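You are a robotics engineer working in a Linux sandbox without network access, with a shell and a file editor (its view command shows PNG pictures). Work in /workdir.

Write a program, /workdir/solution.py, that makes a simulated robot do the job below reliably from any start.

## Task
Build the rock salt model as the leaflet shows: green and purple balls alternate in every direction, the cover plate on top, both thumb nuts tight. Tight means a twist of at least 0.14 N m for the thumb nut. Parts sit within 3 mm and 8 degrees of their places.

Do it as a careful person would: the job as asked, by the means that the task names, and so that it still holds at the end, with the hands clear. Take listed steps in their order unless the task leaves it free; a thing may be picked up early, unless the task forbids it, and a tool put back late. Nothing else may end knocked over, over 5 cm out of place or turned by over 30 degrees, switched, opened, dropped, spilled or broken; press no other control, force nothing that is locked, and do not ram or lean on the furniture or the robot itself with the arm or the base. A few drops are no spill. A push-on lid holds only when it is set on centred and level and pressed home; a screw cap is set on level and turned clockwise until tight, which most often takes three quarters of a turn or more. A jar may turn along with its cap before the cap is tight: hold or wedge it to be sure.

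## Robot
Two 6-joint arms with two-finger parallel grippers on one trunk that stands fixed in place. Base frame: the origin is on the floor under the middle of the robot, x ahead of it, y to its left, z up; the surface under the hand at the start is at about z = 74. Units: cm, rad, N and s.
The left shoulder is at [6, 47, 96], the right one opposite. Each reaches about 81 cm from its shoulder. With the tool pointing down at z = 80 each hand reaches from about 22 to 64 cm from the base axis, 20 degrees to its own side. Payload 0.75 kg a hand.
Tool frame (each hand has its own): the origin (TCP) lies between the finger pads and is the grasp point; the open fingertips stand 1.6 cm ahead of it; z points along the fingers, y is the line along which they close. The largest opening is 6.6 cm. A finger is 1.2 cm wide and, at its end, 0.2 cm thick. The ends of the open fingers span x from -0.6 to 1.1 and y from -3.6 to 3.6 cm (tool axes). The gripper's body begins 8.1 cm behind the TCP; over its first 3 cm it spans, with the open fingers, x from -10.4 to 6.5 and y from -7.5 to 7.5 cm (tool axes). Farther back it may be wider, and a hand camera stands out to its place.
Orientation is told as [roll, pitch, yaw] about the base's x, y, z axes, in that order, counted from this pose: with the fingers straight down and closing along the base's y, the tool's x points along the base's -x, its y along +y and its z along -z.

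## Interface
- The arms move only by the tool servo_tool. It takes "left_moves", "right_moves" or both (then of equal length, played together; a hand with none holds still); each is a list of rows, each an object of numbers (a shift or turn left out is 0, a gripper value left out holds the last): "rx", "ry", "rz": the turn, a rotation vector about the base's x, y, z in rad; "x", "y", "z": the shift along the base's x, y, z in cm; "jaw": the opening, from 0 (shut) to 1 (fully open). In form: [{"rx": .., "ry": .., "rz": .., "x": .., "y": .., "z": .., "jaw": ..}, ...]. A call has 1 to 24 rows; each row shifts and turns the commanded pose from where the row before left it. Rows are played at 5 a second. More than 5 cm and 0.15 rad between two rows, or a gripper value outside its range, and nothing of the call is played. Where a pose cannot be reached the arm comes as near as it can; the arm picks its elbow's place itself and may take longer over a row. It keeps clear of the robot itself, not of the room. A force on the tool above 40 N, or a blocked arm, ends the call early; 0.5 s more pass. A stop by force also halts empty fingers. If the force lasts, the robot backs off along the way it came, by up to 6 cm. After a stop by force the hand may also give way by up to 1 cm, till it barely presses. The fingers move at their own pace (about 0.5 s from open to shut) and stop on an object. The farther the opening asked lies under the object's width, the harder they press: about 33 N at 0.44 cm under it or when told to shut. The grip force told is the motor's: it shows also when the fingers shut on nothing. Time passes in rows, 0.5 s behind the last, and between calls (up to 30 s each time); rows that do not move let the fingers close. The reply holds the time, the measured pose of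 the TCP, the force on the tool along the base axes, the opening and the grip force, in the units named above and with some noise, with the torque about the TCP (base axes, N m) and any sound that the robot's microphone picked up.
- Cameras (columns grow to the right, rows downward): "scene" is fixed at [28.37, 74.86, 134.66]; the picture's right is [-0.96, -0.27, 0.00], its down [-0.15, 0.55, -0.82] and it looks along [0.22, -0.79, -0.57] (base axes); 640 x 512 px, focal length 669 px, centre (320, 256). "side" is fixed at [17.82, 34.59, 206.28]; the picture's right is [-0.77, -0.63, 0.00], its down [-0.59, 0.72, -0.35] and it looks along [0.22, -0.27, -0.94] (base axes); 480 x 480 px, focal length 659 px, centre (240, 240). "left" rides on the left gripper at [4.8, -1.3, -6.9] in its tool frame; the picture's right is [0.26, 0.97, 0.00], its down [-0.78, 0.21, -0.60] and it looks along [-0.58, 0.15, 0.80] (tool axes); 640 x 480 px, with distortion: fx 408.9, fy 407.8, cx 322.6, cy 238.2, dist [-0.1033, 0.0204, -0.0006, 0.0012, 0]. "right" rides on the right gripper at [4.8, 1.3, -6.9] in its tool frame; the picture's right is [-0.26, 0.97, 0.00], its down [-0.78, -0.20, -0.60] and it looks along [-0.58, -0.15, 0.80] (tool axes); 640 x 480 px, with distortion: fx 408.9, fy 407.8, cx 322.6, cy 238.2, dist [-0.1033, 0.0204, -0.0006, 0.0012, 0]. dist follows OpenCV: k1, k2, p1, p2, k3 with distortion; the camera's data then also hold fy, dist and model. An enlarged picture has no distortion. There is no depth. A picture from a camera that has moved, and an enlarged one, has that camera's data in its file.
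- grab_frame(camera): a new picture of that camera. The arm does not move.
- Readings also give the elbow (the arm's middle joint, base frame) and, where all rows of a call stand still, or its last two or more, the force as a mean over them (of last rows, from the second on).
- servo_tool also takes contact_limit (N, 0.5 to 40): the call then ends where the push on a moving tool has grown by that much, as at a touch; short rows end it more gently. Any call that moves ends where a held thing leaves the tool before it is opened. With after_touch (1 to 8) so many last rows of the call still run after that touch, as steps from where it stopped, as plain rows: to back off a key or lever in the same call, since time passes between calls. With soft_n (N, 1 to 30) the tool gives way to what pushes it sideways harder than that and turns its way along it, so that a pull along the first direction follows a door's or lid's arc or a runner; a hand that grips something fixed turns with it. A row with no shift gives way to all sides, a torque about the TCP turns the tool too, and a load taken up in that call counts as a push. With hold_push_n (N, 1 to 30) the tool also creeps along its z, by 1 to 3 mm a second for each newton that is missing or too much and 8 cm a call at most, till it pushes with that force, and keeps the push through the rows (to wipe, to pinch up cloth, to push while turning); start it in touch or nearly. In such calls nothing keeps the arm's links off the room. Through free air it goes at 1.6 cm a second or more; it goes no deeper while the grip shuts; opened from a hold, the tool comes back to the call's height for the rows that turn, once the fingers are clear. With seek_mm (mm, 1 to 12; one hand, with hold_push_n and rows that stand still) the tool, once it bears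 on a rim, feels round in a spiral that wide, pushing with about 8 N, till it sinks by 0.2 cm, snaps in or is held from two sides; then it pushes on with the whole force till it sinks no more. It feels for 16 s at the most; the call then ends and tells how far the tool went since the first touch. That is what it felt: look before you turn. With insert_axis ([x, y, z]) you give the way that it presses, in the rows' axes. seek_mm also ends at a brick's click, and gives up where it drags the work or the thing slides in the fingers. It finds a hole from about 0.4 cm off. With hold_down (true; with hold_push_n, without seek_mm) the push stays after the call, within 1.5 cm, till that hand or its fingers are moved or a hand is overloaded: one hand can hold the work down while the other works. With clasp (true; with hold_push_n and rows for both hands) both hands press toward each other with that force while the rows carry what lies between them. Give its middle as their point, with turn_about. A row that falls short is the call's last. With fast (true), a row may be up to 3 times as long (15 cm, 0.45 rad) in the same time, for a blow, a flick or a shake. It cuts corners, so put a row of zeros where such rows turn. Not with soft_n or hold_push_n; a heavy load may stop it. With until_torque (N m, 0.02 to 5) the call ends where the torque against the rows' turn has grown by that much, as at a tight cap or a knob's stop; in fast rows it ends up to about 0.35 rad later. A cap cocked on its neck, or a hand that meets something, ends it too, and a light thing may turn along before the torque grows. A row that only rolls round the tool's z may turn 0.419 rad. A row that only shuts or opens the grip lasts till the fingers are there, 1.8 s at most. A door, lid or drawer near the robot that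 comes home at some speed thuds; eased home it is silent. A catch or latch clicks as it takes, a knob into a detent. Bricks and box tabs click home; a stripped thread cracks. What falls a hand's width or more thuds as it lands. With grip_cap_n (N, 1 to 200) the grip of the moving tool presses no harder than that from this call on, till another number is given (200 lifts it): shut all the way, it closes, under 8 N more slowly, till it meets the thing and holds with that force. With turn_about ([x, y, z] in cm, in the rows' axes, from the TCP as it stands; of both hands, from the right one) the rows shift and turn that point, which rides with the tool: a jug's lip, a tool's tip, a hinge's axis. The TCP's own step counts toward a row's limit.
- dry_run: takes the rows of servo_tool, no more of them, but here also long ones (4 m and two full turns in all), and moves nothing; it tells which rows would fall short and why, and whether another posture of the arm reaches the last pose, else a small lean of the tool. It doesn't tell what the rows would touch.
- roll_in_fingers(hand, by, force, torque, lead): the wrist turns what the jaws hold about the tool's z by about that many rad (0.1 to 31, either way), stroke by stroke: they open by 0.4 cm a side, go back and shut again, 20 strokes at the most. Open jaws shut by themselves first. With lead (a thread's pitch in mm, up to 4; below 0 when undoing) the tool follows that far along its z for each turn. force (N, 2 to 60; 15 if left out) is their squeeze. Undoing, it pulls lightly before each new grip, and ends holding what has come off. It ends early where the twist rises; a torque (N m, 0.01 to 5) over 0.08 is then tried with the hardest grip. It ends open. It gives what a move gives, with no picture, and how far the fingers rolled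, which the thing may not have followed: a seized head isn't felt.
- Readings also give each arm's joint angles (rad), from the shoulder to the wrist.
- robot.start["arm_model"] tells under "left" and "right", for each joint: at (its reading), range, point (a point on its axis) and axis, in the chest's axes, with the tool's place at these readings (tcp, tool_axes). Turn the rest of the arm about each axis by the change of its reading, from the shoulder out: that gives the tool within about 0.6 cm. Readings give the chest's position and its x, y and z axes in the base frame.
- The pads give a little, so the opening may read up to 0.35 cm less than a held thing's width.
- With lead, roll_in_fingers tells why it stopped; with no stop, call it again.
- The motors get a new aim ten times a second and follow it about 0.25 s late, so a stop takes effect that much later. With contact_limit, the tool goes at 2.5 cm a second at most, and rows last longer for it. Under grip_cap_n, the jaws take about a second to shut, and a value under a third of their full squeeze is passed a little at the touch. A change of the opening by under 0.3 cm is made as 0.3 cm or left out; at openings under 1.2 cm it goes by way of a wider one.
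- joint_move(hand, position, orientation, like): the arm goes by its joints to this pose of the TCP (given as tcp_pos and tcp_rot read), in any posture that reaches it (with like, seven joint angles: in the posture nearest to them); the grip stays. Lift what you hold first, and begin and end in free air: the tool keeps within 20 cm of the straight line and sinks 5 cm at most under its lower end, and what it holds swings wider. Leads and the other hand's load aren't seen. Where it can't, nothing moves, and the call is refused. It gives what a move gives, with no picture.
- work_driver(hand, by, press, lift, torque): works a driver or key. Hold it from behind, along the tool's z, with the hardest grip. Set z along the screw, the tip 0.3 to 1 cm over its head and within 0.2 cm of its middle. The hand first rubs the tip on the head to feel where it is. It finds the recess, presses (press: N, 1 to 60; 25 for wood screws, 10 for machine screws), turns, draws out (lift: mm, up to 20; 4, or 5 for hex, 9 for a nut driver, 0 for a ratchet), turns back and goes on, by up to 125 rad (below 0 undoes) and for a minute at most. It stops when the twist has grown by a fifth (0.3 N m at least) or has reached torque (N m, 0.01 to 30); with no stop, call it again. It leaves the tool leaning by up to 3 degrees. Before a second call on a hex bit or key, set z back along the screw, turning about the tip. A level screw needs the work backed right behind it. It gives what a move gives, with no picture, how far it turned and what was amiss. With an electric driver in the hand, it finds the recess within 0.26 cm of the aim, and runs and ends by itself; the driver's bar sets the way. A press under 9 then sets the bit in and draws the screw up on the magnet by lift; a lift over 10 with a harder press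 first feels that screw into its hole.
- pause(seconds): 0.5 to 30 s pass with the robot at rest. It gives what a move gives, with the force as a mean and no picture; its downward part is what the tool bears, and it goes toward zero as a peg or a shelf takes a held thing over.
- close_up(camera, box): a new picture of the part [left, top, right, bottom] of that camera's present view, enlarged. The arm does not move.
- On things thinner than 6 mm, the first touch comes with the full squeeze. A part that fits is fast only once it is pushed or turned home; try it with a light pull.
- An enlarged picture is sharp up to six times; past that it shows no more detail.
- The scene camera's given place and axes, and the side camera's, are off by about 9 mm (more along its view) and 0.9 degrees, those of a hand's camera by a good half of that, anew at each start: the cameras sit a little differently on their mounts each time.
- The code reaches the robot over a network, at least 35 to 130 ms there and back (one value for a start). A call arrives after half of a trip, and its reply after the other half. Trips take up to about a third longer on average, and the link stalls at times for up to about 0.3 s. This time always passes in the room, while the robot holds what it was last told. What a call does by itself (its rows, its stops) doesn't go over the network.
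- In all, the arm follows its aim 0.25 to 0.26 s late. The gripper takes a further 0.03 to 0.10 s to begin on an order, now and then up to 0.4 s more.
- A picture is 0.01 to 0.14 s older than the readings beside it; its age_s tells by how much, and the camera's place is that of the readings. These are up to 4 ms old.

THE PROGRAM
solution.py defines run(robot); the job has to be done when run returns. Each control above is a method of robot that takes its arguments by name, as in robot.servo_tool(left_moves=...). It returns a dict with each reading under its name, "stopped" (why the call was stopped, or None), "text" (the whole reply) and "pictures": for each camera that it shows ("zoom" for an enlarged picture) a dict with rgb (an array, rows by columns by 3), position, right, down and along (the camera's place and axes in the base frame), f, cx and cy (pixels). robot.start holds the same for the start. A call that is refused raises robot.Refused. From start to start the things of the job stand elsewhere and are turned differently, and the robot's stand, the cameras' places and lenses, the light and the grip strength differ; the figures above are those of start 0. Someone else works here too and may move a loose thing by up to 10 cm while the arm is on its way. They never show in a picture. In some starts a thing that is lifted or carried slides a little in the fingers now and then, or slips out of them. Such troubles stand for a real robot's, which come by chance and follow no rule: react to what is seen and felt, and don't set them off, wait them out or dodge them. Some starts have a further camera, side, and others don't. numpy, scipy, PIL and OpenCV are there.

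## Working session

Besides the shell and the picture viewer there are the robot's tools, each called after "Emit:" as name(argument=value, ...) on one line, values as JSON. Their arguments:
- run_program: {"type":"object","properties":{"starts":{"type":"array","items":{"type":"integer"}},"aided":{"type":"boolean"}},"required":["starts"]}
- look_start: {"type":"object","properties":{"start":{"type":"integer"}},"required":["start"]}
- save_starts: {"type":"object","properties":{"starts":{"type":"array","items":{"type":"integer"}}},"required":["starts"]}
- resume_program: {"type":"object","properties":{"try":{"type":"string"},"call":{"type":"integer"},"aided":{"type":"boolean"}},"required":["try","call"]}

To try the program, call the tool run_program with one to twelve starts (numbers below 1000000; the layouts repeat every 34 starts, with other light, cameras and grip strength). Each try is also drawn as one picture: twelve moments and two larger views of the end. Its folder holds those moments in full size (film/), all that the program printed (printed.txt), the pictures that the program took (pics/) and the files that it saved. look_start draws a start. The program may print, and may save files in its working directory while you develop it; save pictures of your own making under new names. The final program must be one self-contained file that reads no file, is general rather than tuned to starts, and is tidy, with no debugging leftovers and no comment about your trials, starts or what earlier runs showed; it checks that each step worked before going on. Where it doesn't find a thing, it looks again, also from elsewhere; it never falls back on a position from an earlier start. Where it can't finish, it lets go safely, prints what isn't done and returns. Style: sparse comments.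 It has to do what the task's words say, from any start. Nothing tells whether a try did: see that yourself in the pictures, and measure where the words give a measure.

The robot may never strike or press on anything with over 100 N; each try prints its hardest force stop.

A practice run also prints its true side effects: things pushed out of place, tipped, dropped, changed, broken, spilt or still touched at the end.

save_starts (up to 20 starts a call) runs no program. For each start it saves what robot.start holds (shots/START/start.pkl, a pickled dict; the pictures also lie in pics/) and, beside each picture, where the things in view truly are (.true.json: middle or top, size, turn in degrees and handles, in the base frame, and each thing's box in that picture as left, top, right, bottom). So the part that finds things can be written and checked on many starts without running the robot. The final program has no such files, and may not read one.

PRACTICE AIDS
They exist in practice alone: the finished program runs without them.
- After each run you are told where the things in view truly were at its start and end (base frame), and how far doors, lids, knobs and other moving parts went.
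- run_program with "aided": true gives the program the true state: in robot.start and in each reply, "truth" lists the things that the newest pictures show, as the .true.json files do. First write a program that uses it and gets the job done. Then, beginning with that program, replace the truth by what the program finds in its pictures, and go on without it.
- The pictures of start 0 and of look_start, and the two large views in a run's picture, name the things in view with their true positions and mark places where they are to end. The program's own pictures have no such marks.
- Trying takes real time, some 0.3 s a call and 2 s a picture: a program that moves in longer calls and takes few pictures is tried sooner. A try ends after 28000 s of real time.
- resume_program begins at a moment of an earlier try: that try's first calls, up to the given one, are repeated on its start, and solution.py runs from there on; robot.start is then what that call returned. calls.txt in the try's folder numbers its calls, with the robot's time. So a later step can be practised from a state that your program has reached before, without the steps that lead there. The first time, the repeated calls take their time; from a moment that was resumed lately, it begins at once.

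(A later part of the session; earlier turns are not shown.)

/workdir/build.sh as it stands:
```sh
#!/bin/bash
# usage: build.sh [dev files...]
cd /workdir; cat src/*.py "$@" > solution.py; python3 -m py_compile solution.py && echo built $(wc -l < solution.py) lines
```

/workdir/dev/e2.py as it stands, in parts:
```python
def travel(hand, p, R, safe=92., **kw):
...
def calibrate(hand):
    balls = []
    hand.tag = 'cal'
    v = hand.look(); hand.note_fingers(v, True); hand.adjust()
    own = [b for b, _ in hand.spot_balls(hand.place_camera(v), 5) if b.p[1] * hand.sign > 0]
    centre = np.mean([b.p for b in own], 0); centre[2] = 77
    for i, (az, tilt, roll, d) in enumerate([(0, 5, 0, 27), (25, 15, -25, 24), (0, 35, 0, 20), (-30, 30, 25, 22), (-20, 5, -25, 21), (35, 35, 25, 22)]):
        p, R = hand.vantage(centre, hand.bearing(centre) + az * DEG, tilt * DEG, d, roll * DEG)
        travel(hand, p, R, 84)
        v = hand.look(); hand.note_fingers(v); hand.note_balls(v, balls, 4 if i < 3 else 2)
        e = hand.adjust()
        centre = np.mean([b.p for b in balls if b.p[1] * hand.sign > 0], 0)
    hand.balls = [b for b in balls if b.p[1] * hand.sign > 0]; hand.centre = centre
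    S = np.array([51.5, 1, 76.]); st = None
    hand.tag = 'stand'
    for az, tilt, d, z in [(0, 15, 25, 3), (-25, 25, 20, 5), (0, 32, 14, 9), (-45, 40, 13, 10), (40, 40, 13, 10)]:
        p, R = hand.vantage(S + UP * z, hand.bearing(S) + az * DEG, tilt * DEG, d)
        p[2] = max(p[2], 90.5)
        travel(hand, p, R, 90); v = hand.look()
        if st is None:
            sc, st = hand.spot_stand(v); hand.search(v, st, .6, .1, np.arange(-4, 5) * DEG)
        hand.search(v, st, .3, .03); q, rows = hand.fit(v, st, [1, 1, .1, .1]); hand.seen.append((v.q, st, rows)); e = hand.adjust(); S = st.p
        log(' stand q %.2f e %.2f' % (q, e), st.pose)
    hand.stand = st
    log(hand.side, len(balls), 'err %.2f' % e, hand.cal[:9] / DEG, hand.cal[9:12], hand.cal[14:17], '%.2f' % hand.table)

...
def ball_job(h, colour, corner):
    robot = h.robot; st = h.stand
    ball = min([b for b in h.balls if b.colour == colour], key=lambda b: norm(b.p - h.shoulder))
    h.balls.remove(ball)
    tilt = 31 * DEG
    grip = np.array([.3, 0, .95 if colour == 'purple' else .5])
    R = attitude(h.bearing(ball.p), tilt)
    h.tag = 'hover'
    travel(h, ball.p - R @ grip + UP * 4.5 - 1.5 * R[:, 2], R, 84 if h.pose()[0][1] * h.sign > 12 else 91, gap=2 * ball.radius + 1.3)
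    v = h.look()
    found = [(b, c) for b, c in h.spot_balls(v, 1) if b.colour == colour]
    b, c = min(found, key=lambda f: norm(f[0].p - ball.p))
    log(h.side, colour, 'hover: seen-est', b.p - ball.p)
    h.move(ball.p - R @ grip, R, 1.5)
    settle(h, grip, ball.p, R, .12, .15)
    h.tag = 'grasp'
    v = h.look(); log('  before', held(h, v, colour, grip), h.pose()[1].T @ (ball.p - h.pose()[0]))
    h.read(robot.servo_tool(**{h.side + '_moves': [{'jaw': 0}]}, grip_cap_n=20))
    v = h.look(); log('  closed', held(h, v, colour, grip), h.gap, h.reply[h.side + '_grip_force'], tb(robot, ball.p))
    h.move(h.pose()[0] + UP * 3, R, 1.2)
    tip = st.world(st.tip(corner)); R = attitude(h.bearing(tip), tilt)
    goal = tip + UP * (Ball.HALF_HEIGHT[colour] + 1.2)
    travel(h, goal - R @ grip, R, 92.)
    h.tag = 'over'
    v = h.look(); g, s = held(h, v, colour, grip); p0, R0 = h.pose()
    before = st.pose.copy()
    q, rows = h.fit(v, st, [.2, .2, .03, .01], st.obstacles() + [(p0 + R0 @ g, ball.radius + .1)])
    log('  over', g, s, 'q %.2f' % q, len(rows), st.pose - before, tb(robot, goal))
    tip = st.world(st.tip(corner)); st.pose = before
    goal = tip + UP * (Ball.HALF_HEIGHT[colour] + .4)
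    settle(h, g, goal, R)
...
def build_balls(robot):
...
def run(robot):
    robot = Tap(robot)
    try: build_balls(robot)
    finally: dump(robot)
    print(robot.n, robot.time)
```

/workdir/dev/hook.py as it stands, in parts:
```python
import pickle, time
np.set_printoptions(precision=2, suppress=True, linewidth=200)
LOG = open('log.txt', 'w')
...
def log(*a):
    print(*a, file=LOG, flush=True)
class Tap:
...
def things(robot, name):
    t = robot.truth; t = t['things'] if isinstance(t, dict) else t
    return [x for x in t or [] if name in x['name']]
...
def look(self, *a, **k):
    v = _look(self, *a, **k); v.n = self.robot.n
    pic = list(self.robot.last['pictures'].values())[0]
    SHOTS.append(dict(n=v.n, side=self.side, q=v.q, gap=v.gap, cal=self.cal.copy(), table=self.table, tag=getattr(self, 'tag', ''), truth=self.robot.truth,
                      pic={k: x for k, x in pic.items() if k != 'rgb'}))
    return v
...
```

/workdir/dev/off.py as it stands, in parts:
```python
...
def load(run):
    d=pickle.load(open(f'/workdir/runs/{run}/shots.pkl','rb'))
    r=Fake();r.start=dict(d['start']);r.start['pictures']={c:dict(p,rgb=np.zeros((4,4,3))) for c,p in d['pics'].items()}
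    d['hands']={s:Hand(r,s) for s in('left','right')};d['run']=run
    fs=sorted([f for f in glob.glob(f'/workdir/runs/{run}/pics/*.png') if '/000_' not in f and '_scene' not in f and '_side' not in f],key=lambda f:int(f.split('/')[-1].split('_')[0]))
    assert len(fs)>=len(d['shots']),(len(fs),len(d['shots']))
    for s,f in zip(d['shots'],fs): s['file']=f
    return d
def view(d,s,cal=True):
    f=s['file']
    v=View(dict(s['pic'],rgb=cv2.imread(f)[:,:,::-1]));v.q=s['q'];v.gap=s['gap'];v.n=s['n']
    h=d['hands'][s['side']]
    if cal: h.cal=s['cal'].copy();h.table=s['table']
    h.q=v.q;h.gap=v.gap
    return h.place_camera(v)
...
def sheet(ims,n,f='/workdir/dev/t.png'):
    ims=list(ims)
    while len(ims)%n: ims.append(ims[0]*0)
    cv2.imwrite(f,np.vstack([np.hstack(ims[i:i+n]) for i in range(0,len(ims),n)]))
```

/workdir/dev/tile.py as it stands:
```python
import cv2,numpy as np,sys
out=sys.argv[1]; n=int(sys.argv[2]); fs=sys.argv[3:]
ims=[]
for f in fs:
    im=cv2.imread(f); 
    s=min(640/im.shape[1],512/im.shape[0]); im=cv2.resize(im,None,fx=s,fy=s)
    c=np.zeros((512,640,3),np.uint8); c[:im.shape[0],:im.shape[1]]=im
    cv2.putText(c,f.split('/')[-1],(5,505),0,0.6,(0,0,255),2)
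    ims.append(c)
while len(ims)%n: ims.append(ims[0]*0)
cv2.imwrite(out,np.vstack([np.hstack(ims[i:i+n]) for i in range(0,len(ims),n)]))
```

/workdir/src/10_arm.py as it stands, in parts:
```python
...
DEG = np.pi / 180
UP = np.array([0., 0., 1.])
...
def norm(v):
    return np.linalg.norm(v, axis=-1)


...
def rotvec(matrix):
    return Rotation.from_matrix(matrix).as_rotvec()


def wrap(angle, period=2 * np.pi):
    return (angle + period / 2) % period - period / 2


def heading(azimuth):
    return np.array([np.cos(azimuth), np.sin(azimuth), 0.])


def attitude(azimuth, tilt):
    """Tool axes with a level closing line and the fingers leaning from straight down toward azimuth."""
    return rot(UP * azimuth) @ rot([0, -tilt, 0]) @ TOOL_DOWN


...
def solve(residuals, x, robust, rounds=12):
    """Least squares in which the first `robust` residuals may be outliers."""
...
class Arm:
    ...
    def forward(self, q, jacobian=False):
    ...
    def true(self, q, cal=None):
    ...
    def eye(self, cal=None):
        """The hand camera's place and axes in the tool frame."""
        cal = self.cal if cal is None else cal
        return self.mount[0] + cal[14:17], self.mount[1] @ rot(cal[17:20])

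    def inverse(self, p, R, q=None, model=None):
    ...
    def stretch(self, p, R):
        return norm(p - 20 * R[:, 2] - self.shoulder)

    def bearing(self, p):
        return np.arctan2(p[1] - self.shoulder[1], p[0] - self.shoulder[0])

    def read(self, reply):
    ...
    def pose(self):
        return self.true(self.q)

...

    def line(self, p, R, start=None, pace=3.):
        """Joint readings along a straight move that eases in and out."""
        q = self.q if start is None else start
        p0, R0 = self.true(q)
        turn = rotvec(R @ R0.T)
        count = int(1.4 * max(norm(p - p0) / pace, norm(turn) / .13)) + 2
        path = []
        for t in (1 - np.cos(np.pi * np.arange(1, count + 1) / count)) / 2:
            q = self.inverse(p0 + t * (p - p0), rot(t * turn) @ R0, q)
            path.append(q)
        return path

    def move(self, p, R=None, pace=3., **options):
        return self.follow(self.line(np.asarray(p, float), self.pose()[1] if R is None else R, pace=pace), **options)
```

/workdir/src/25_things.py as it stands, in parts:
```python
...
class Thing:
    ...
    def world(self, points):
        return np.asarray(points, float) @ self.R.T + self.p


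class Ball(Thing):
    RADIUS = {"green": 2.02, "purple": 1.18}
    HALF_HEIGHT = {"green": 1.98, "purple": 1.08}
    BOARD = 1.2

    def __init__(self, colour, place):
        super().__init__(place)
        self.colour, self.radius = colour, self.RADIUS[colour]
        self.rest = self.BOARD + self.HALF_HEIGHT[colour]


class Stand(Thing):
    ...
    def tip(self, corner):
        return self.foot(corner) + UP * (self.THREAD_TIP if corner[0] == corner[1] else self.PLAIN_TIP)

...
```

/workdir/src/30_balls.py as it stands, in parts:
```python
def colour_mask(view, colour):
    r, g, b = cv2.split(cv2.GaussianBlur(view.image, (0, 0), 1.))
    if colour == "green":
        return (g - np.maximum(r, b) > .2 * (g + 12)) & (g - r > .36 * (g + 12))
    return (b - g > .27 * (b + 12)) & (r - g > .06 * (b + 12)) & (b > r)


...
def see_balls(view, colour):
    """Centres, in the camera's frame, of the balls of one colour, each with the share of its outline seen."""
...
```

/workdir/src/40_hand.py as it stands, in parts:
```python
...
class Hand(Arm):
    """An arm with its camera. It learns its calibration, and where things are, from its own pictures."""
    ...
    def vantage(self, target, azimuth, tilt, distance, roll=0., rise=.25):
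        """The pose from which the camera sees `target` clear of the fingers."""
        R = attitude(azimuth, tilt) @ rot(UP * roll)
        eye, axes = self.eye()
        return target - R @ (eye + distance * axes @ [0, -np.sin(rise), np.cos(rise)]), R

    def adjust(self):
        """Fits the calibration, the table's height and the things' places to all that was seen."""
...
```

```bash
cd /workdir; cat > dev/o5.py <<'E'
exec(open('/workdir/dev/off.py').read())
sh=np.array([6,-47,96.])
def mint(p,az,lim=58):
    for t in range(10,70):
        R=attitude(az,t*DEG)
        if norm(p-20.8*R[:,2]-sh)<lim: return t
    return 99
for s in range(34):
    T=[]
    for f in glob.glob(f'shots/{s}/pics/*.true.json'): T+=json.load(open(f))['things']
    pl=[t for t in T if 'plate' in t['name']][0];nu={tuple(t['centre']) for t in T if 'nut' in t['name']}
    p=np.array(pl['centre']);y=wrap(pl['yaw']*DEG,np.pi/2);b=np.arctan2(p[1]+47,p[0]-6)
    o=[(round(a/DEG),mint(p-1.5*heading(a),a)) for a in(y,y+np.pi/2)]
    B=np.array(list({tuple(t['centre']) for t in T if 'ball' in t['name']}));r=B[B[:,1]<0];l=B[B[:,1]>0]
    print(s,p[:2],'bear %d'%(b/DEG),o,'nuts',[(n[:2],mint(np.array(n),np.arctan2(n[1]+47,n[0]-6))) for n in nu],'balls D %.0f-%.0f %.0f-%.0f'%(*np.percentile(norm(r[:,:2]-sh[:2]),[0,100]),*np.percentile(norm(l[:,:2]-[6,47]),[0,100])))
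E
python3 dev/o5.py
```

```text
0 [ 65.2 -24.9] bear 20 [(18, 11), (108, 99)] nuts [((67.2, -31.0), 15), ((63.3, -18.9), 17)] balls D 45-57 44-52
1 [ 67.4 -18.9] bear 24 [(-5, 29), (85, 99)] nuts [((66.8, -25.2), 19), ((68.0, -12.5), 40)] balls D 48-60 44-51
2 [ 64.8 -23.7] bear 21 [(3, 12), (93, 99)] nuts [((65.2, -30.1), 10), ((64.4, -17.3), 22)] balls D 46-56 44-57
3 [ 65.2 -17.9] bear 26 [(-7, 24), (83, 99)] nuts [((65.9, -11.6), 35), ((64.4, -24.3), 13)] balls D 48-55 42-56
4 [ 66.  -18.6] bear 25 [(0, 23), (90, 99)] nuts [((66.0, -12.2), 34), ((66.0, -25.0), 17)] balls D 44-57 43-55
5 [ 62.9 -20.4] bear 25 [(23, 10), (113, 99)] nuts [((65.5, -26.3), 14), ((60.4, -14.6), 15)] balls D 43-54 45-57
6 [ 68.7 -18. ] bear 24 [(-4, 34), (86, 99)] nuts [((69.2, -11.6), 46), ((68.2, -24.4), 24)] balls D 48-60 52-59
7 [ 65.7 -14.2] bear 28 [(6, 28), (96, 99)] nuts [((66.4, -20.6), 23), ((65.0, -7.8), 39)] balls D 45-55 44-57
8 [ 59.8 -26. ] bear 21 [(-6, 10), (84, 10)] nuts [((59.1, -32.4), 10), ((60.5, -19.6), 10)] balls D 42-49 47-54
9 [ 61.3 -18. ] bear 27 [(-6, 11), (84, 21)] nuts [((62.0, -11.7), 24), ((60.6, -24.4), 10)] balls D 40-51 58-65
10 [ 64.1 -10.5] bear 32 [(0, 34), (90, 99)] nuts [((64.0, -16.9), 21), ((64.1, -4.1), 45)] balls D 41-53 43-56
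11 [ 65.6 -18.7] bear 25 [(-4, 23), (86, 99)] nuts [((66.1, -12.3), 34), ((65.2, -25.1), 15)] balls D 45-52 51-64
12 [ 57.9 -16.1] bear 30 [(-19, 10), (71, 10)] nuts [((55.8, -22.2), 10), ((60.0, -10.1), 21)] balls D 40-53 50-60
13 [ 64.1 -18.8] bear 25 [(11, 15), (101, 99)] nuts [((62.9, -12.5), 25), ((65.4, -25.1), 15)] balls D 42-56 39-50
14 [ 63.8 -21.7] bear 23 [(15, 11), (105, 99)] nuts [((62.2, -15.5), 19), ((65.5, -27.8), 13)] balls D 43-55 45-52
15 [ 66.3 -16. ] bear 27 [(-3, 30), (87, 99)] nuts [((66.6, -9.6), 41), ((66.0, -22.4), 20)] balls D 44-58 38-49
16 [ 60.8 -15.2] bear 30 [(2, 13), (92, 40)] nuts [((61.1, -21.6), 10), ((60.6, -8.8), 25)] balls D 46-54 46-56
17 [ 62.4 -16.7] bear 28 [(5, 15), (95, 99)] nuts [((61.8, -10.3), 26), ((62.9, -23.0), 11)] balls D 43-52 36-50
18 [ 66.7 -19.1] bear 24 [(-3, 25), (87, 99)] nuts [((66.3, -25.5), 17), ((67.1, -12.7), 36)] balls D 45-58 49-62
19 [ 65.5 -15.1] bear 28 [(-5, 30), (85, 99)] nuts [((64.8, -21.4), 18), ((66.1, -8.7), 41)] balls D 46-57 49-62
20 [ 58.2 -17.2] bear 29 [(-1, 10), (89, 10)] nuts [((58.1, -23.6), 10), ((58.3, -10.8), 16)] balls D 41-51 40-52
21 [ 64.2 -15.1] bear 28 [(-9, 28), (81, 47)] nuts [((63.2, -21.5), 13), ((65.1, -8.8), 37)] balls D 44-53 38-48
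22 [ 65. -23.] bear 22 [(5, 13), (95, 99)] nuts [((64.4, -16.6), 23), ((65.6, -29.3), 12)] balls D 44-52 43-50
23 [ 68.2 -23. ] bear 21 [(-10, 26), (80, 99)] nuts [((69.3, -16.7), 37), ((67.1, -29.4), 16)] balls D 51-61 43-55
24 [ 59.7 -20.4] bear 26 [(0, 10), (90, 10)] nuts [((59.8, -26.8), 10), ((59.7, -14.0), 14)] balls D 40-54 52-65
25 [ 60.6 -20.1] bear 26 [(13, 10), (103, 99)] nuts [((62.1, -26.4), 10), ((59.2, -13.9), 13)] balls D 43-55 42-48
26 [ 66. -19.] bear 25 [(0, 22), (90, 99)] nuts [((66.0, -12.6), 33), ((66.0, -25.4), 17)] balls D 50-57 52-59
27 [ 63.4 -19.4] bear 25 [(-7, 16), (83, 32)] nuts [((62.7, -25.7), 10), ((64.1, -13.0), 27)] balls D 39-52 39-51
28 [ 64.9 -20.3] bear 24 [(-4, 18), (86, 99)] nuts [((65.3, -13.9), 29), ((64.4, -26.7), 11)] balls D 45-57 54-63
29 [ 61.5 -24.5] bear 22 [(-19, 10), (71, 10)] nuts [((59.4, -30.5), 10), ((63.6, -18.4), 18)] balls D 40-49 36-50
30 [ 62.2 -18.3] bear 27 [(1, 12), (91, 50)] nuts [((62.1, -11.9), 24), ((62.2, -24.7), 10)] balls D 40-50 52-60
31 [ 65.2 -17.3] bear 26 [(-4, 24), (86, 99)] nuts [((65.6, -10.9), 35), ((64.7, -23.7), 15)] balls D 42-55 39-46
32 [ 66.  -20.7] bear 23 [(22, 17), (112, 99)] nuts [((63.6, -14.7), 23), ((68.3, -26.6), 22)] balls D 46-58 50-58
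33 [ 67.1 -21.1] bear 22 [(-9, 25), (81, 99)] nuts [((66.2, -27.5), 15), ((68.1, -14.8), 36)] balls D 49-58 48-55
```

```bash
cd /workdir; python3 - <<'E'
s=open('src/10_arm.py').read()
a=s.index('    def line(self');b=s.index('    def move(self')
s=s[:a]+'''    def posture(self, p, R):
        """Joint readings for a pose, with the wrist bent forward."""
        azimuth = self.bearing(p - 20 * R[:, 2])
        waist = self.zero[0] + self.axes[0, 2] * (azimuth - self.bearing(self.home[0]))
        wrist = self.inverse(p - 20 * R[:, 2] - 20 * UP, attitude(azimuth, 0), [waist, .5, 1.6, 0, 1, 0])
        forearm = self.true(wrist * [1, 1, 1, 0, 0, 0])[1]
        bend = forearm.T @ R[:, 2]
        roll = np.arctan2(-bend[1], bend[0]) * np.sign(self.axes[3] @ (self.points[4] - self.points[2]))
        q = self.inverse(p, R, np.r_[wrist[:3], -roll, np.arccos(min(bend[2], 1)), roll])
        q[[3, 5]] = wrap(q[[3, 5]])
        return q

    def line(self, p, R, start=None, pace=3.):
        """Joint readings along a straight move that eases in and out. The wrist's joints turn evenly."""
        q = first = self.q if start is None else start
        last = self.posture(p, R)
        p0, R0 = self.true(first)
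        rows = max(norm(p - p0) / pace, norm(rotvec(R @ R0.T)) / .13, np.abs(last - first).max() / .2)
        path = []
        for t in (1 - np.cos(np.linspace(0, np.pi, int(1.4 * rows) + 3)[1:])) / 2:
            q = first + t * (last - first)
            for _ in range(3):
                J = self.forward(q, True)[2][:3, :3]
                q[:3] += np.linalg.solve(J.T @ J + .1 * np.eye(3), J.T @ (p0 + t * (p - p0) - self.true(q)[0]))
            path.append(q)
        return path

'''+s[b:]
open('src/10_arm.py','w').write(s)
E
cat > dev/o6.py <<'E'
exec(open('/workdir/dev/off.py').read())
d=load('012_start7')
for side in('left','right'):
    h=d['hands'][side];h.cal=[s for s in d['shots'] if s['side']==side][-1]['cal']
    print(h.axes,h.zero)
    rng=np.random.default_rng(0);bad=0;t=time.time()
    for i in range(200):
        q=np.r_[rng.uniform([.3,.1,1.0,-1.9,.15],[1,.8,2.2,1.9,1.3]),0];q[5]=-q[3]+rng.uniform(-.5,.5)
        q2=h.posture(*h.true(q));e=np.abs(q2-q).max()
        if e>.02: bad+=1;print(q,q2) if bad<4 else 0
    print(bad,(time.time()-t)/200)
E
python3 dev/o6.py
```

```text
[[ 0.    0.   -1.  ]
 [ 0.79  0.61  0.  ]
 [ 0.79  0.61  0.  ]
 [-0.61  0.79 -0.06]
 [ 0.79  0.61 -0.  ]
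 [ 0.01 -0.02  1.  ]] [0.91 0.31 1.2  0.   1.65 0.9 ]
0 0.0019260227680206298
[[ 0.    0.    1.  ]
 [-0.77  0.63  0.  ]
 [-0.77  0.63  0.  ]
 [ 0.63  0.77  0.05]
 [-0.77  0.63 -0.  ]
 [-0.01 -0.02 -1.  ]] [ 0.88  0.17  1.36 -0.    1.64  0.88]
0 0.002319868803024292
```

```bash
cd /workdir; sed -i 's/RADIUS = {"green": 2.02, "purple": 1.18}/RADIUS = {"green": 2.04, "purple": 1.195}/' src/25_things.py; python3 - <<'E'
s=open('dev/e2.py').read()
s=s.replace("[(0, 5, 0, 27), (25, 15, -25, 24), (0, 35, 0, 20), (-30, 30, 25, 22), (-20, 5, -25, 21), (35, 35, 25, 22)]","[(0, 5, 0, 27), (25, 15, -25, 24), (-35, 30, 0, 22), (-20, 5, 25, 21), (-45, 28, -20, 19), (35, 30, 25, 22)]")
s=s.replace("hand.bearing(centre) + az * DEG","hand.bearing(centre) - hand.sign * az * DEG")
s=s.replace("        e = hand.adjust()\n        centre","        e = hand.adjust(); log('  cal', hand.q, hand.pose()[0] - p)\n        centre")
s=s.replace("""    tilt = 31 * DEG
""","""    tip = st.world(st.tip(corner))
    tilt = next(t for t in np.arange(24, 45) * DEG if h.stretch(tip + UP * 4, attitude(h.bearing(tip), t)) < 57 and h.stretch(ball.p, attitude(h.bearing(ball.p), t)) < 56)
""")
s=s.replace("""    R = attitude(h.bearing(ball.p), tilt)
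""","""    def cost(az):
        R = attitude(az, tilt); q = h.posture(ball.p, R)
        return .3 * abs(az) + 10 * max(0, .33 - q[4]) + max(0, h.stretch(ball.p, R) - 56) + max(0, abs(q[3]) - 1.8)
    az = min(np.arange(-60, 61, 5) * DEG, key=cost)
    R = attitude(az, tilt); log(h.side, colour, corner, 'az %d tilt %d' % (az / DEG, tilt / DEG), h.posture(ball.p, R))
""")
s=s.replace("""    try: build_balls(robot)
""","""    try:
        h = build_balls(robot)['right']
        P = np.array(things(robot, 'plate')[0]['centre']); h.tag = 'parts'
        for az, tilt, d in [(0, 15, 25), (-20, 30, 18), (0, 40, 14)]:
            p, R = h.vantage(P, h.bearing(P) + az * DEG, tilt * DEG, d); travel(h, p, R, 84); h.look()
""")
s=s.replace("log(h.side, colour, 'hover: seen-est', b.p - ball.p)","log('  hover: seen-est', b.p - ball.p); ball.pose[:2] = (v.p + v.R @ c * (ball.p[2] - v.p[2]) / (v.R @ c)[2])[:2]")
open('dev/e2.py','w').write(s)
s=open('dev/hook.py').read()
s=s.replace("precision=2, suppress=True, linewidth=200","precision=2, suppress=True, linewidth=200, legacy='1.25'")
open('dev/hook.py','w').write(s)
E
./build.sh dev/hook.py dev/e2.py
```

```text
built 814 lines
```

Emit:
run_program(starts=[7,9], aided=true)

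```text
start 7: the program crashed; ended at 336 s after 272 calls; force stops 0; side effects: none; picture: runs/013_start7/film.png
truly, at the start (base frame, cm): sodium ball middle [50.5, -18.2, 76.3], turned -76.0 degrees; sodium ball middle [45.9, -25.5, 76.3], turned -76.0 degrees; chloride ball middle [51.9, -24.0, 77.2], turned -76.0 degrees; chloride ball middle [49.0, -12.4, 77.2], turned -76.0 degrees; sodium ball middle [43.0, -13.9, 76.3], turned -76.0 degrees; sodium ball middle [55.6, 18.2, 76.3], turned -55.0 degrees; chloride ball middle [44.5, -19.7, 77.2], turned -76.0 degrees; chloride ball middle [52.2, 23.1, 77.2], turned -55.0 degrees; sodium ball middle [50.6, 14.7, 76.3], turned -55.0 degrees; sodium ball middle [47.1, 19.5, 76.3], turned -55.0 degrees; chloride ball middle [48.7, 28.0, 77.2], turned -55.0 degrees; chloride ball middle [43.6, 24.4, 77.2], turned -55.0 degrees; cover plate middle [65.7, -14.2, 76.0], turned -84.0 degrees; thumb nut middle [65.0, -7.8, 75.5], turned 96.0 degrees; thumb nut middle [66.4, -20.6, 75.5], turned 96.0 degrees; peg board middle [49.6, 21.3, 75.1], turned -55.0 degrees
truly, at the end (base frame, cm): sodium ball middle [50.3, -18.6, 76.3], turned -75.0 degrees; sodium ball middle [53.1, -0.6, 77.8], turned -22.0 degrees; chloride ball middle [53.2, -0.6, 80.9], turned -28.0 degrees; chloride ball middle [48.8, -12.8, 77.2], turned -76.0 degrees; sodium ball middle [49.8, -0.6, 80.9], turned -25.0 degrees; sodium ball middle [49.9, 2.7, 83.9], turned -101.0 degrees; chloride ball middle [49.9, -0.7, 77.8], turned -28.0 degrees; chloride ball middle [52.0, 23.5, 77.2], turned -55.0 degrees; sodium ball middle [53.1, 2.7, 80.9], turned -90.0 degrees; sodium ball middle [49.8, 2.7, 77.8], turned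 -101.0 degrees; chloride ball middle [49.8, 2.6, 80.8], turned -103.0 degrees; chloride ball middle [53.2, 2.7, 77.8], turned -99.0 degrees; cover plate middle [65.7, -14.2, 76.0], turned -84.0 degrees; thumb nut middle [65.0, -7.8, 75.5], turned 96.0 degrees; thumb nut middle [66.4, -20.6, 75.5], turned 96.0 degrees; peg board middle [47.3, -19.4, 75.1], turned -76.0 degrees
Traceback (most recent call last):
  File "solution.py", line 809, in run
    h = build_balls(robot)['right']
        ~~~~~~~~~~~^^^^^^^
  File "solution.py", line 803, in build_balls
    ball_job(h, 'green' if threaded == (level != 1) else 'purple', corner); park(h)
    ~~~~~~~~^^^^^^^^^^^^^^^^^^^^^^^^^^^^^^^^^^^^^^^^^^^^^^^^^^^^^^^^^^^^^^
  File "solution.py", line 763, in ball_job
    b, c = min(found, key=lambda f: norm(f[0].p - ball.p))
           ~~~^^^^^^^^^^^^^^^^^^^^^^^^^^^^^^^^^^^^^^^^^^^^
ValueError: min() iterable argument is empty

start 9: the program crashed; ended at 262 s after 193 calls; force stops 0; side effects: none; picture: runs/013_start9/film.png
truly, at the start (base frame, cm): sodium ball middle [44.1, -17.3, 76.3], turned -75.0 degrees; sodium ball middle [39.7, -24.7, 76.3], turned -75.0 degrees; chloride ball middle [45.7, -23.1, 77.2], turned -75.0 degrees; chloride ball middle [42.5, -11.5, 77.2], turned -75.0 degrees; sodium ball middle [36.5, -13.2, 76.3], turned -75.0 degrees; sodium ball middle [62.3, 15.8, 76.3], turned -119.0 degrees; chloride ball middle [38.1, -18.9, 77.2], turned -75.0 degrees; chloride ball middle [65.2, 21.0, 77.2], turned -119.0 degrees; sodium ball middle [56.9, 18.8, 76.3], turned -119.0 degrees; sodium ball middle [59.8, 24.0, 76.3], turned -119.0 degrees; chloride ball middle [68.1, 26.3, 77.2], turned -119.0 degrees; chloride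 ball middle [62.7, 29.3, 77.2], turned -119.0 degrees; cover plate middle [61.3, -18.0, 76.0], turned -96.0 degrees; thumb nut middle [62.0, -11.7, 75.5], turned 84.0 degrees; thumb nut middle [60.6, -24.4, 75.5], turned 84.0 degrees; lattice stand middle [51.5, 1.0, 80.9], turned -90.0 degrees
truly, at the end (base frame, cm): sodium ball middle [44.0, -17.4, 76.3], turned -74.0 degrees; sodium ball middle [53.2, -0.6, 77.8], turned -26.0 degrees; chloride ball middle [45.7, -23.2, 77.2], turned -74.0 degrees; chloride ball middle [42.3, -11.7, 77.2], turned -74.0 degrees; sodium ball middle [49.9, -0.7, 80.9], turned -28.0 degrees; sodium ball middle [62.2, 15.7, 76.3], turned -119.0 degrees; chloride ball middle [49.8, -0.7, 77.8], turned -27.0 degrees; chloride ball middle [65.1, 20.9, 77.2], turned -119.0 degrees; sodium ball middle [49.8, 2.7, 77.8], turned -165.0 degrees; sodium ball middle [53.1, 2.7, 80.9], turned -161.0 degrees; chloride ball middle [68.0, 26.2, 77.2], turned -119.0 degrees; chloride ball middle [53.2, 2.6, 77.8], turned -162.0 degrees; cover plate middle [61.3, -18.0, 76.0], turned -96.0 degrees; thumb nut middle [62.0, -11.7, 75.5], turned 84.0 degrees; thumb nut middle [60.6, -24.4, 75.5], turned 84.0 degrees; peg board middle [62.4, 22.4, 75.1], turned -119.0 degrees
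Traceback (most recent call last):
  File "solution.py", line 809, in run
    h = build_balls(robot)['right']
        ~~~~~~~~~~~^^^^^^^
  File "solution.py", line 803, in build_balls
    ball_job(h, 'green' if threaded == (level != 1) else 'purple', corner); park(h)
    ~~~~~~~~^^^^^^^^^^^^^^^^^^^^^^^^^^^^^^^^^^^^^^^^^^^^^^^^^^^^^^^^^^^^^^
  File "solution.py", line 763, in ball_job
    b, c = min(found, key=lambda f: norm(f[0].p - ball.p))
           ~~~^^^^^^^^^^^^^^^^^^^^^^^^^^^^^^^^^^^^^^^^^^^^
ValueError: min() iterable argument is empty
```

```bash
cd /workdir; grep -v '  cal\| stand\|aligned' runs/013_start7/log.txt | cut -c1-150 | sed 's/array//g' | head -64;  grep  'cal' runs/013_start9/log.txt; python3 dev/tile.py dev/t.png 2 $(ls runs/013_start7/pics/*.png | tail -n 1) $(ls runs/013_start9/pics/*.png | tail -n 1)
```

```text
left 6 err 0.18 [-0.01 -0.91  0.59  0.52 -0.18 -1.21  0.27  0.31  0.12] [ 0.   -0.   -0.05] [ 0.37 -0.55 -0.91] 74.13
right 6 err 0.21 [-0.    0.23 -0.03  4.09  2.03 -4.67 -0.36 -0.15  0.12] [-0.   -0.    0.02] [ 0.02  0.32 -0.36] 73.95
left purple (-1, 1) az 0 tilt 24 [ 0.7   0.64  1.76 -0.61  0.49  1.22]
  hover: seen-est [0.04 0.03 0.01]
  settle 1 [ 0.07 -0.07  0.  ]
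  before (([0.33, 0.07, 0.87]), 0.5083333333333333) [0.37 0.06 0.92]
  closed (([0.32, 0.01, 0.83]), 0.5333333333333333) 2.26 18.5 ([47.2, 19.6, 76.3], 0)
  over [0.33 0.01 0.83] 0.8 q 0.93 123 [ 0.02 -0.02 -0.04  0.  ] ([49.9, 2.4, 88.9], 1)
  settle 7 [-0.24  0.03 -0.28]
  inserted [0.05 0.06 0.13] (([0.33, 0.01, 0.82]), 0.8) [ 1.6 -1.8  2.8] ([49.8, 2.7, 86.4], 2)
  released (None, 0) ([49.8, 2.7, 77.8], 0) 
right purple (1, -1) az -5 tilt 31 [ 0.69  0.55  2.02 -1.23  0.37  1.91]
  hover: seen-est [ 0.18 -0.05 -0.15]
  settle 4 [-0.04 -0.   -0.04]
  before (([0.22, 0.01, 0.98]), 0.425) [ 0.23 -0.    0.94]
  closed (([ 0.26, -0.01,  0.86]), 0.35833333333333334) 2.22 18.4 ([45.9, -25.7, 76.3], 2)
  over [ 0.27 -0.02  0.87] 0.65 q 0.78 61 [-0.07 -0.05 -0.04  0.  ] ([53.1, -0.6, 88.1], 1)
  settle 7 [ 0.16 -0.05  0.05]
  inserted [0.14 0.17 0.29] (([ 0.27, -0.02,  0.85]), 0.6666666666666666) [ 0.5 -0.6  4.1] ([53.2, -0.6, 86.5], 6)
  released (None, 0) ([53.1, -0.6, 77.8], 0) 
left green (1, 1) az 0 tilt 28 [ 0.69  0.49  2.05 -1.    0.37  1.61]
  hover: seen-est [ 0.1   0.12 -0.07]
  settle 1 [-0.07 -0.01 -0.1 ]
  before (None, 0) [0.2  0.02 0.47]
  closed (([ 0.29, -0.01,  0.39]), 0.4583333333333333) 3.86 19.1 ([43.6, 24.5, 77.2], 1)
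  over [ 0.29 -0.01  0.42] 0.7 q 0.90 57 [ 0.04 -0.04 -0.01 -0.  ] ([53.2, 2.5, 89.8], 2)
  settle 7 [-0.01 -0.02 -0.22]
  inserted [0.   0.06 0.01] (([ 0.29, -0.01,  0.42]), 0.6166666666666667) [ 0.6 -2.   2.8] ([53.1, 2.7, 87.5], 1)
  #123 TEXT ['heard: thud']
  released (None, 0) ([53.2, 2.7, 77.8], 0) w: [12.59, -42.2, 125.49]
left joints allow a turn about the tool's z of: [2.967, -2.967]
chest position: [-0.0, -0.0, 96.0]
chest axes: [[1.0, 0.0, 0.0], [0.0, 1.0, 0.0], [0.0, 0.0, 1.0]]
heard: thud
right green (-1, -1) az 0 tilt 25 [ 0.78  0.57  1.87 -0.77  0.45  1.45]
  hover: seen-est [ 0.18 -0.19 -0.19]
  settle 1 [-0.02 -0.07 -0.03]
  before (([ 0.11, -0.01,  0.7 ]), 0.39166666666666666) [0.25 0.08 0.51]
  closed (None, 0) 3.9 19.1 ([44.5, -19.9, 77.2], 0)
  over [ 0.21 -0.03  0.6 ] 0.49166666666666664 q 0.81 73 [-0.06 -0.04 -0.   -0.  ] ([50.2, -0.3, 90.4], 1)
  settle 7 [ 0.02 -0.2  -0.22]
  inserted [0.18 0.08 0.27] (None, 0) [1.5 1.2 2.8] ([49.9, -0.7, 87.8], 0)
  #148 TEXT ['heard: thud']
  released (None, 0) ([49.9, -0.7, 77.8], 0)  [23.09, -27.71, 112.42]
right joints allow a turn about the tool's z of: [2.967, -3.142]
chest position: [-0.0, -0.0, 96.0]
chest axes: [[1.0, 0.0, 0.0], [0.0, 1.0, 0.0], [0.0, 0.0, 1.0]]
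heard: thud
left purple (1, 1) az 0 tilt 28 [ 0.75  0.77  1.51 -0.64  0.59  1.25]
  hover: seen-est [ 0.05  0.22 -0.03]
  settle 2 [-0.01  0.09 -0.09]
  before (([ 0.29, -0.11,  0.8 ]), 0.5416666666666666) [ 0.29 -0.1   0.91]
  closed (([0.27, 0.01, 0.83]), 0.5416666666666666) 2.26 18.7 ([50.6, 14.9, 76.3], 0)
  over [0.28 0.01 0.82] 0.925 q 0.93 46 [ 0.03  0.01 -0.02 -0.  ] ([53.4, 2.2, 90.2], 2)
  settle 6 [ 0.01  0.05 -0.  ]
  inserted [0.05 0.   0.27] (([0.28, 0.01, 0.82]), 0.875) [ 1.9 -0.9  2.8] ([53.2, 2.7, 87.4], 1)
  released (None, 0) ([53.1, 2.7, 80.9], 0) 
right purple (-1, -1) az 0 tilt 25 [ 0.9   0.66  1.72 -0.73  0.55  1.5 ]
  hover: seen-est [ 0.06 -0.21 -0.16]
  settle 4 [-0.04 -0.04 -0.1 ]
  before (([0.17, 0.04, 0.95]), 0.49166666666666664) [0.13 0.08 0.89]
  closed (([ 0.08, -0.01,  0.84]), 0.4583333333333333) 2.22 18.6 ([42.9, -14.1, 76.3], 2)
  over [ 0.08 -0.02  0.87] 0.5083333333333333 q 0.89 77 [-0.04 -0.03  0.01 -0.  ] ([50.2, -0.2, 89.8], 5)
  settle 7 [ 0.06  0.01 -0.36]
  cal [0.39 0.63 1.07 0.01 1.38 0.  ] [-0.14  0.19  0.1 ]
  cal [ 0.31  0.56  1.33  0.16  1.03 -0.13] [ 0.63 -0.15 -0.29]
  cal [ 0.62  0.6   1.45 -0.57  0.87  1.21] [-0.09  0.17  0.09]
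  cal [ 0.42  0.93  0.69 -0.01  1.5  -0.01] [-0.27 -0.08 -0.29]
  cal [ 0.62  0.81  1.12 -0.52  1.07  1.64] [ 0.19  0.29 -0.3 ]
  cal [ 0.17  0.64  1.37  0.53  0.94 -1.49] [-0.11 -0.26  0.29]
  cal [0.69 0.12 1.8  0.02 1.14 0.02] [-0.12 -0.12  0.25]
  cal [ 0.51  0.11  2.    0.22  0.84 -1.17] [-0.02  0.46 -0.28]
  cal [ 1.06  0.17  2.13 -0.75  0.7   1.5 ] [ 0.19 -0.35  0.09]
  cal [ 0.78  0.32  1.72 -0.06  1.03  0.94] [-0.29 -0.27 -0.35]
  cal [ 1.02  0.25  2.04 -0.7   0.71  1.27] [0.12 0.29 0.53]
  cal [ 0.4   0.07  2.25  0.73  0.62 -1.  ] [-0.14 -0.03  0.17]
```

View /workdir/dev/t.png

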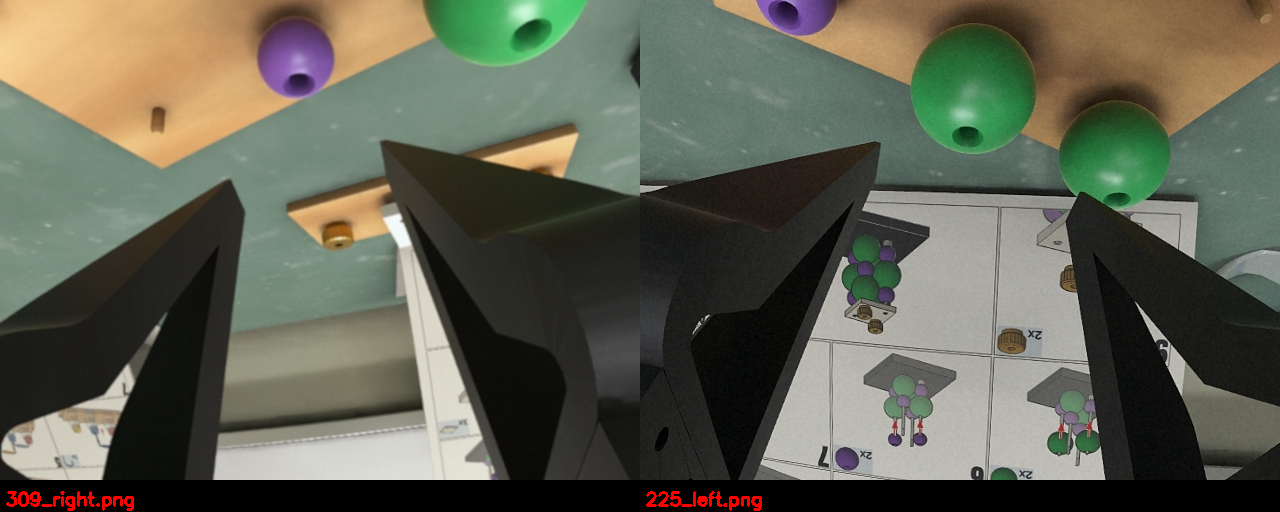

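```bash
cd /workdir; cat > dev/e3.py <<'E'


def run(robot):
    robot = Tap(robot)
    np.set_printoptions(precision=1)
    for side in ('right', 'left'):
        h = Hand(robot, side)
        aim = h.q.copy()
        def go(path):
            nonlocal aim
            p, R = h.forward(np.array([aim, *path]))
            rows = [dict(zip(("x", "y", "z", "rx", "ry", "rz"), np.r_[p[i + 1] - p[i], rotvec(R[i + 1] @ R[i].T)].tolist())) for i in range(len(path))]
            for i in range(0, len(rows), 24): h.read(robot.servo_tool(**{side + '_moves': rows[i:i + 24]}))
            aim = np.array(path[-1])
        p = np.array([50, h.sign * 6, 93.]); R = attitude(h.bearing(p), .52)
        go(h.line(p, R)); q0 = aim.copy()
        log(side, 'arrive', (h.q - aim) * 1e3)
        q1 = h.q.copy(); h.read(robot.pause(seconds=2)); log('creep', (h.q - q1) * 1e3)
        for name, back, n in (('35/3', 35, 3), ('35/8', 35, 8), ('-35/3', -35, 3), ('-35/8', -35, 8), ('60/5', 60, 5), ('20/1', 20, 1), ('35/1', 35, 1)):
            b = back * 1e-3 * np.array([.6, -1, -1, 1.5, 1.5, 1.5])
            for d in (0, 0, 0, 2, 4):
                g = q0 + d * 1e-3
                go([q0 + b, q0 + b, q0 + b] + [g + b * (1 - t) for t in np.linspace(0, 1, n + 1)[1:]])
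                q1 = h.q.copy()
                if d == 4: h.read(robot.pause(seconds=1))
                log(name, d, (q1 - g) * 1e3, (h.q - q1) * 1e3 if d == 4 else '')
        go(h.line(np.array([40, h.sign * 25, 95.]), attitude(0, 0))); log('end', (h.q - aim) * 1e3)
E
./build.sh dev/hook.py dev/e3.py
cat > dev/o7.py <<'E'
exec(open('/workdir/dev/off.py').read())
ims=[]
for run in('013_start7','013_start9'):
    d=load(run);s=d['shots'][-1];v=view(d,s);h=d['hands'][s['side']]
    for c in Ball.RADIUS:
        for ce,sh in see_balls(v,c): print(run,c,v.p+v.R@ce,sh)
E
python3 dev/o7.py
```

```text
built 712 lines
013_start7 green [ 47.62 -11.41  77.03] 0.375
013_start7 purple [ 50.01 -17.36  75.44] 0.30833333333333335
013_start9 green [137.76  36.31  86.32] 0.5833333333333334
013_start9 green [132.92  40.38  85.69] 0.49166666666666664
013_start9 green [111.67   6.47  65.85] 0.30833333333333335
013_start9 green [122.1   -1.65  57.76] 0.4
013_start9 green [70.92 27.41 75.39] 0.325
013_start9 green [66.05 20.89 76.83] 0.35
013_start9 purple [134.6    7.05  88.5 ] 0.7833333333333333
013_start9 purple [133.39  11.64  87.92] 0.6583333333333333
013_start9 purple [111.03   7.22  69.52] 0.65
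013_start9 purple [113.57   2.47  64.64] 0.7083333333333334
013_start9 purple [110.48   6.37  63.21] 0.4583333333333333
013_start9 purple [62.95 15.58 76.07] 0.35833333333333334
```

Emit:
run_program(starts=[7])

```text
start 7: the program crashed; ended at 58 s after 27 calls; force stops 0; side effects: none; picture: runs/014_start7/film.png
truly, at the start (base frame, cm): sodium ball middle [50.5, -18.2, 76.3], turned -76.0 degrees; sodium ball middle [45.9, -25.5, 76.3], turned -76.0 degrees; chloride ball middle [51.9, -24.0, 77.2], turned -76.0 degrees; chloride ball middle [49.0, -12.4, 77.2], turned -76.0 degrees; sodium ball middle [43.0, -13.9, 76.3], turned -76.0 degrees; sodium ball middle [55.6, 18.2, 76.3], turned -55.0 degrees; chloride ball middle [44.5, -19.7, 77.2], turned -76.0 degrees; chloride ball middle [52.2, 23.1, 77.2], turned -55.0 degrees; sodium ball middle [50.6, 14.7, 76.3], turned -55.0 degrees; sodium ball middle [47.1, 19.5, 76.3], turned -55.0 degrees; chloride ball middle [48.7, 28.0, 77.2], turned -55.0 degrees; chloride ball middle [43.6, 24.4, 77.2], turned -55.0 degrees; cover plate middle [65.7, -14.2, 76.0], turned -84.0 degrees; thumb nut middle [65.0, -7.8, 75.5], turned 96.0 degrees; thumb nut middle [66.4, -20.6, 75.5], turned 96.0 degrees; peg board middle [49.6, 21.3, 75.1], turned -55.0 degrees
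truly, at the end (base frame, cm): sodium ball middle [50.5, -18.2, 76.3], turned -76.0 degrees; sodium ball middle [45.9, -25.5, 76.3], turned -76.0 degrees; chloride ball middle [51.9, -24.0, 77.2], turned -76.0 degrees; chloride ball middle [49.0, -12.4, 77.2], turned -76.0 degrees; sodium ball middle [43.0, -13.9, 76.3], turned -76.0 degrees; sodium ball middle [55.6, 18.2, 76.3], turned -55.0 degrees; chloride ball middle [44.5, -19.7, 77.2], turned -76.0 degrees; chloride ball middle [52.2, 23.1, 77.2], turned -55.0 degrees; sodium ball middle [50.6, 14.7, 76.3], turned -55.0 degrees; sodium ball middle [47.1, 19.5, 76.3], turned -55.0 degrees; chloride ball middle [48.7, 28.0, 77.2], turned -55.0 degrees; chloride ball middle [43.6, 24.4, 77.2], turned -55.0 degrees; cover plate middle [65.7, -14.2, 76.0], turned -84.0 degrees; thumb nut middle [65.0, -7.8, 75.5], turned 96.0 degrees; thumb nut middle [66.4, -20.6, 75.5], turned 96.0 degrees; lattice stand middle [51.5, 1.0, 80.9], turned -90.0 degrees
Traceback (most recent call last):
  File "solution.py", line 708, in run
    go([q0 + b, q0 + b, q0 + b] + [g + b * (1 - t) for t in np.linspace(0, 1, n + 1)[1:]])
    ~~^^^^^^^^^^^^^^^^^^^^^^^^^^^^^^^^^^^^^^^^^^^^^^^^^^^^^^^^^^^^^^^^^^^^^^^^^^^^^^^^^^^^
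  File "solution.py", line 698, in go
    for i in range(0, len(rows), 24): h.read(robot.servo_tool(**{side + '_moves': rows[i:i + 24]}))
                                             ~~~~~~~~~~~~~~~~^^^^^^^^^^^^^^^^^^^^^^^^^^^^^^^^^^^^^
  File "solution.py", line 666, in call
    r = getattr(s.robot, name)(**kw); s.n += 1
Refused: row 1 steps farther than a row can; nothing moved
```

```bash
cd /workdir; cat runs/014_start7/log.txt; cat > dev/o8.py <<'E'
exec(open('/workdir/dev/off.py').read())
ims=[]
for run,box in(('013_start7',(245,5,345,105)),('013_start9',(262,15,412,165))):
    d=load(run);s=d['shots'][-1];v=view(d,s);h=d['hands'][s['side']]
    im=v.image[:,:,::-1].astype(np.uint8).copy();m=colour_mask(v,'green')|colour_mask(v,'purple')
    a=cv2.resize(im[box[1]:box[3],box[0]:box[2]],(600,600),interpolation=cv2.INTER_NEAREST);m=cv2.resize(m[box[1]:box[3],box[0]:box[2]].astype(np.uint8),(600,600),interpolation=cv2.INTER_NEAREST)
    cv2.drawContours(a,cv2.findContours(m,0,1)[0],-1,(0,0,255),1);ims.append(a)
sheet(ims,2)
E
python3 dev/o8.py
```

```text
right arrive [ -2.9  -5.1  20.6  29.1   3.8 -20.1]
creep [-0.2  0.8 -1.4  0.2 -1.4 -0.4]
35/3 0 [ -5.   -5.3   5.5  34.1   2.1 -26.3] 
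35/3 0 [ -2.9  -1.6  -4.6  30.8  14.5 -23.6] 
35/3 0 [ -4.2  -4.5   1.4  32.    8.3 -20.5] 
35/3 2 [ -4.4  -6.2   7.3  30.9   3.2 -25.9] 
35/3 4 [ -2.3  -5.7   4.5  27.5   6.3 -19.8] [ 0.5 -0.   1.7 -3.1 -1.8  2.5]
35/8 0 [ -3.2  -3.3   1.   31.1  11.7 -27.6] 
35/8 0 [ -3.2  -5.2   4.7  30.7   3.7 -19.6] 
35/8 0 [ -2.   -1.   -1.5  24.8  12.7 -18.7] 
35/8 2 [ -4.5  -1.8  -3.4  33.5  11.5 -25.9] 
35/8 4 [ -2.9  -4.1   0.3  25.    8.  -20.2] [ 0.1  0.7  1.8 -0.  -1.6  0.1]
-35/3 0 [-12.3  25.7  11.7  29.8   5.1 -35.1] 
-35/3 0 [ -9.9  24.6  13.7  22.6   4.1 -29.7] 
-35/3 0 [-10.9  22.2  16.7  27.7   3.4 -30.6] 
-35/3 2 [ -9.9  21.1  18.7  26.3   1.7 -33.9] 
-35/3 4 [-12.6  24.7  10.6  28.1   9.1 -34.6] [ 1.6 -3.5  2.8 -1.9 -3.5  6.3]
-35/8 0 [ -9.9  23.8  15.   24.1   3.5 -29. ] 
-35/8 0 [-10.6  23.5  16.9  24.6   1.9 -30. ] 
-35/8 0 [-10.   21.9  20.1  20.   -1.7 -28. ] 
-35/8 2 [-13.1  24.1  12.6  28.1   6.7 -37.9] 
-35/8 4 [-10.2  20.7  18.8  20.6  -1.2 -28.4] [-0.5 -1.3 -1.2  5.3  3.5 -1.4]
```

View /workdir/dev/t.png

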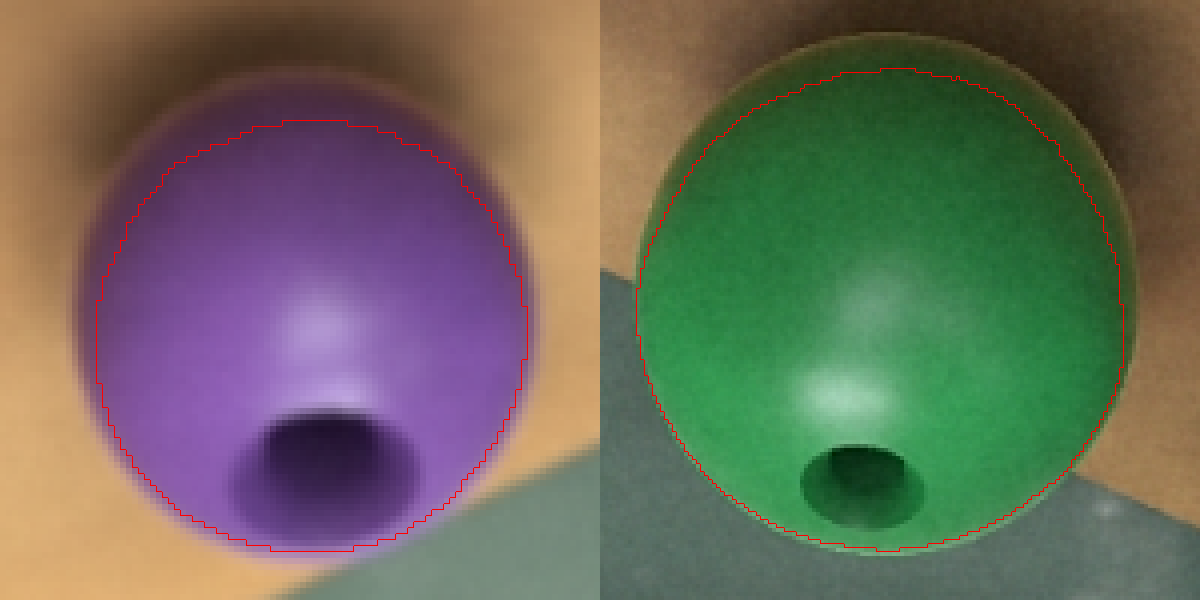

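```bash
cd /workdir; cat > dev/e4.py <<'E'


def run(robot):
    robot = Tap(robot)
    np.set_printoptions(precision=1)
    side = 'right'; h = Hand(robot, side)
    p = np.array([50, h.sign * 6, 93.]); R = attitude(h.bearing(p), .52)
    h.move(p, R)
    for i in range(6):
        h.read(robot.pause(seconds=.5)); q = h.q.copy(); r = h.reply
        h.look(); log(r['right_tcp_pos'], r['right_tcp_rot'], r['right_joint angles'], (q - h.q) * 1e3, (np.array(r['right_joint angles'])[h.JOINTS] - h.q) * 1e3, h.q * 1e3)
E
./build.sh dev/hook.py dev/e4.py
```

```text
built 696 lines
```

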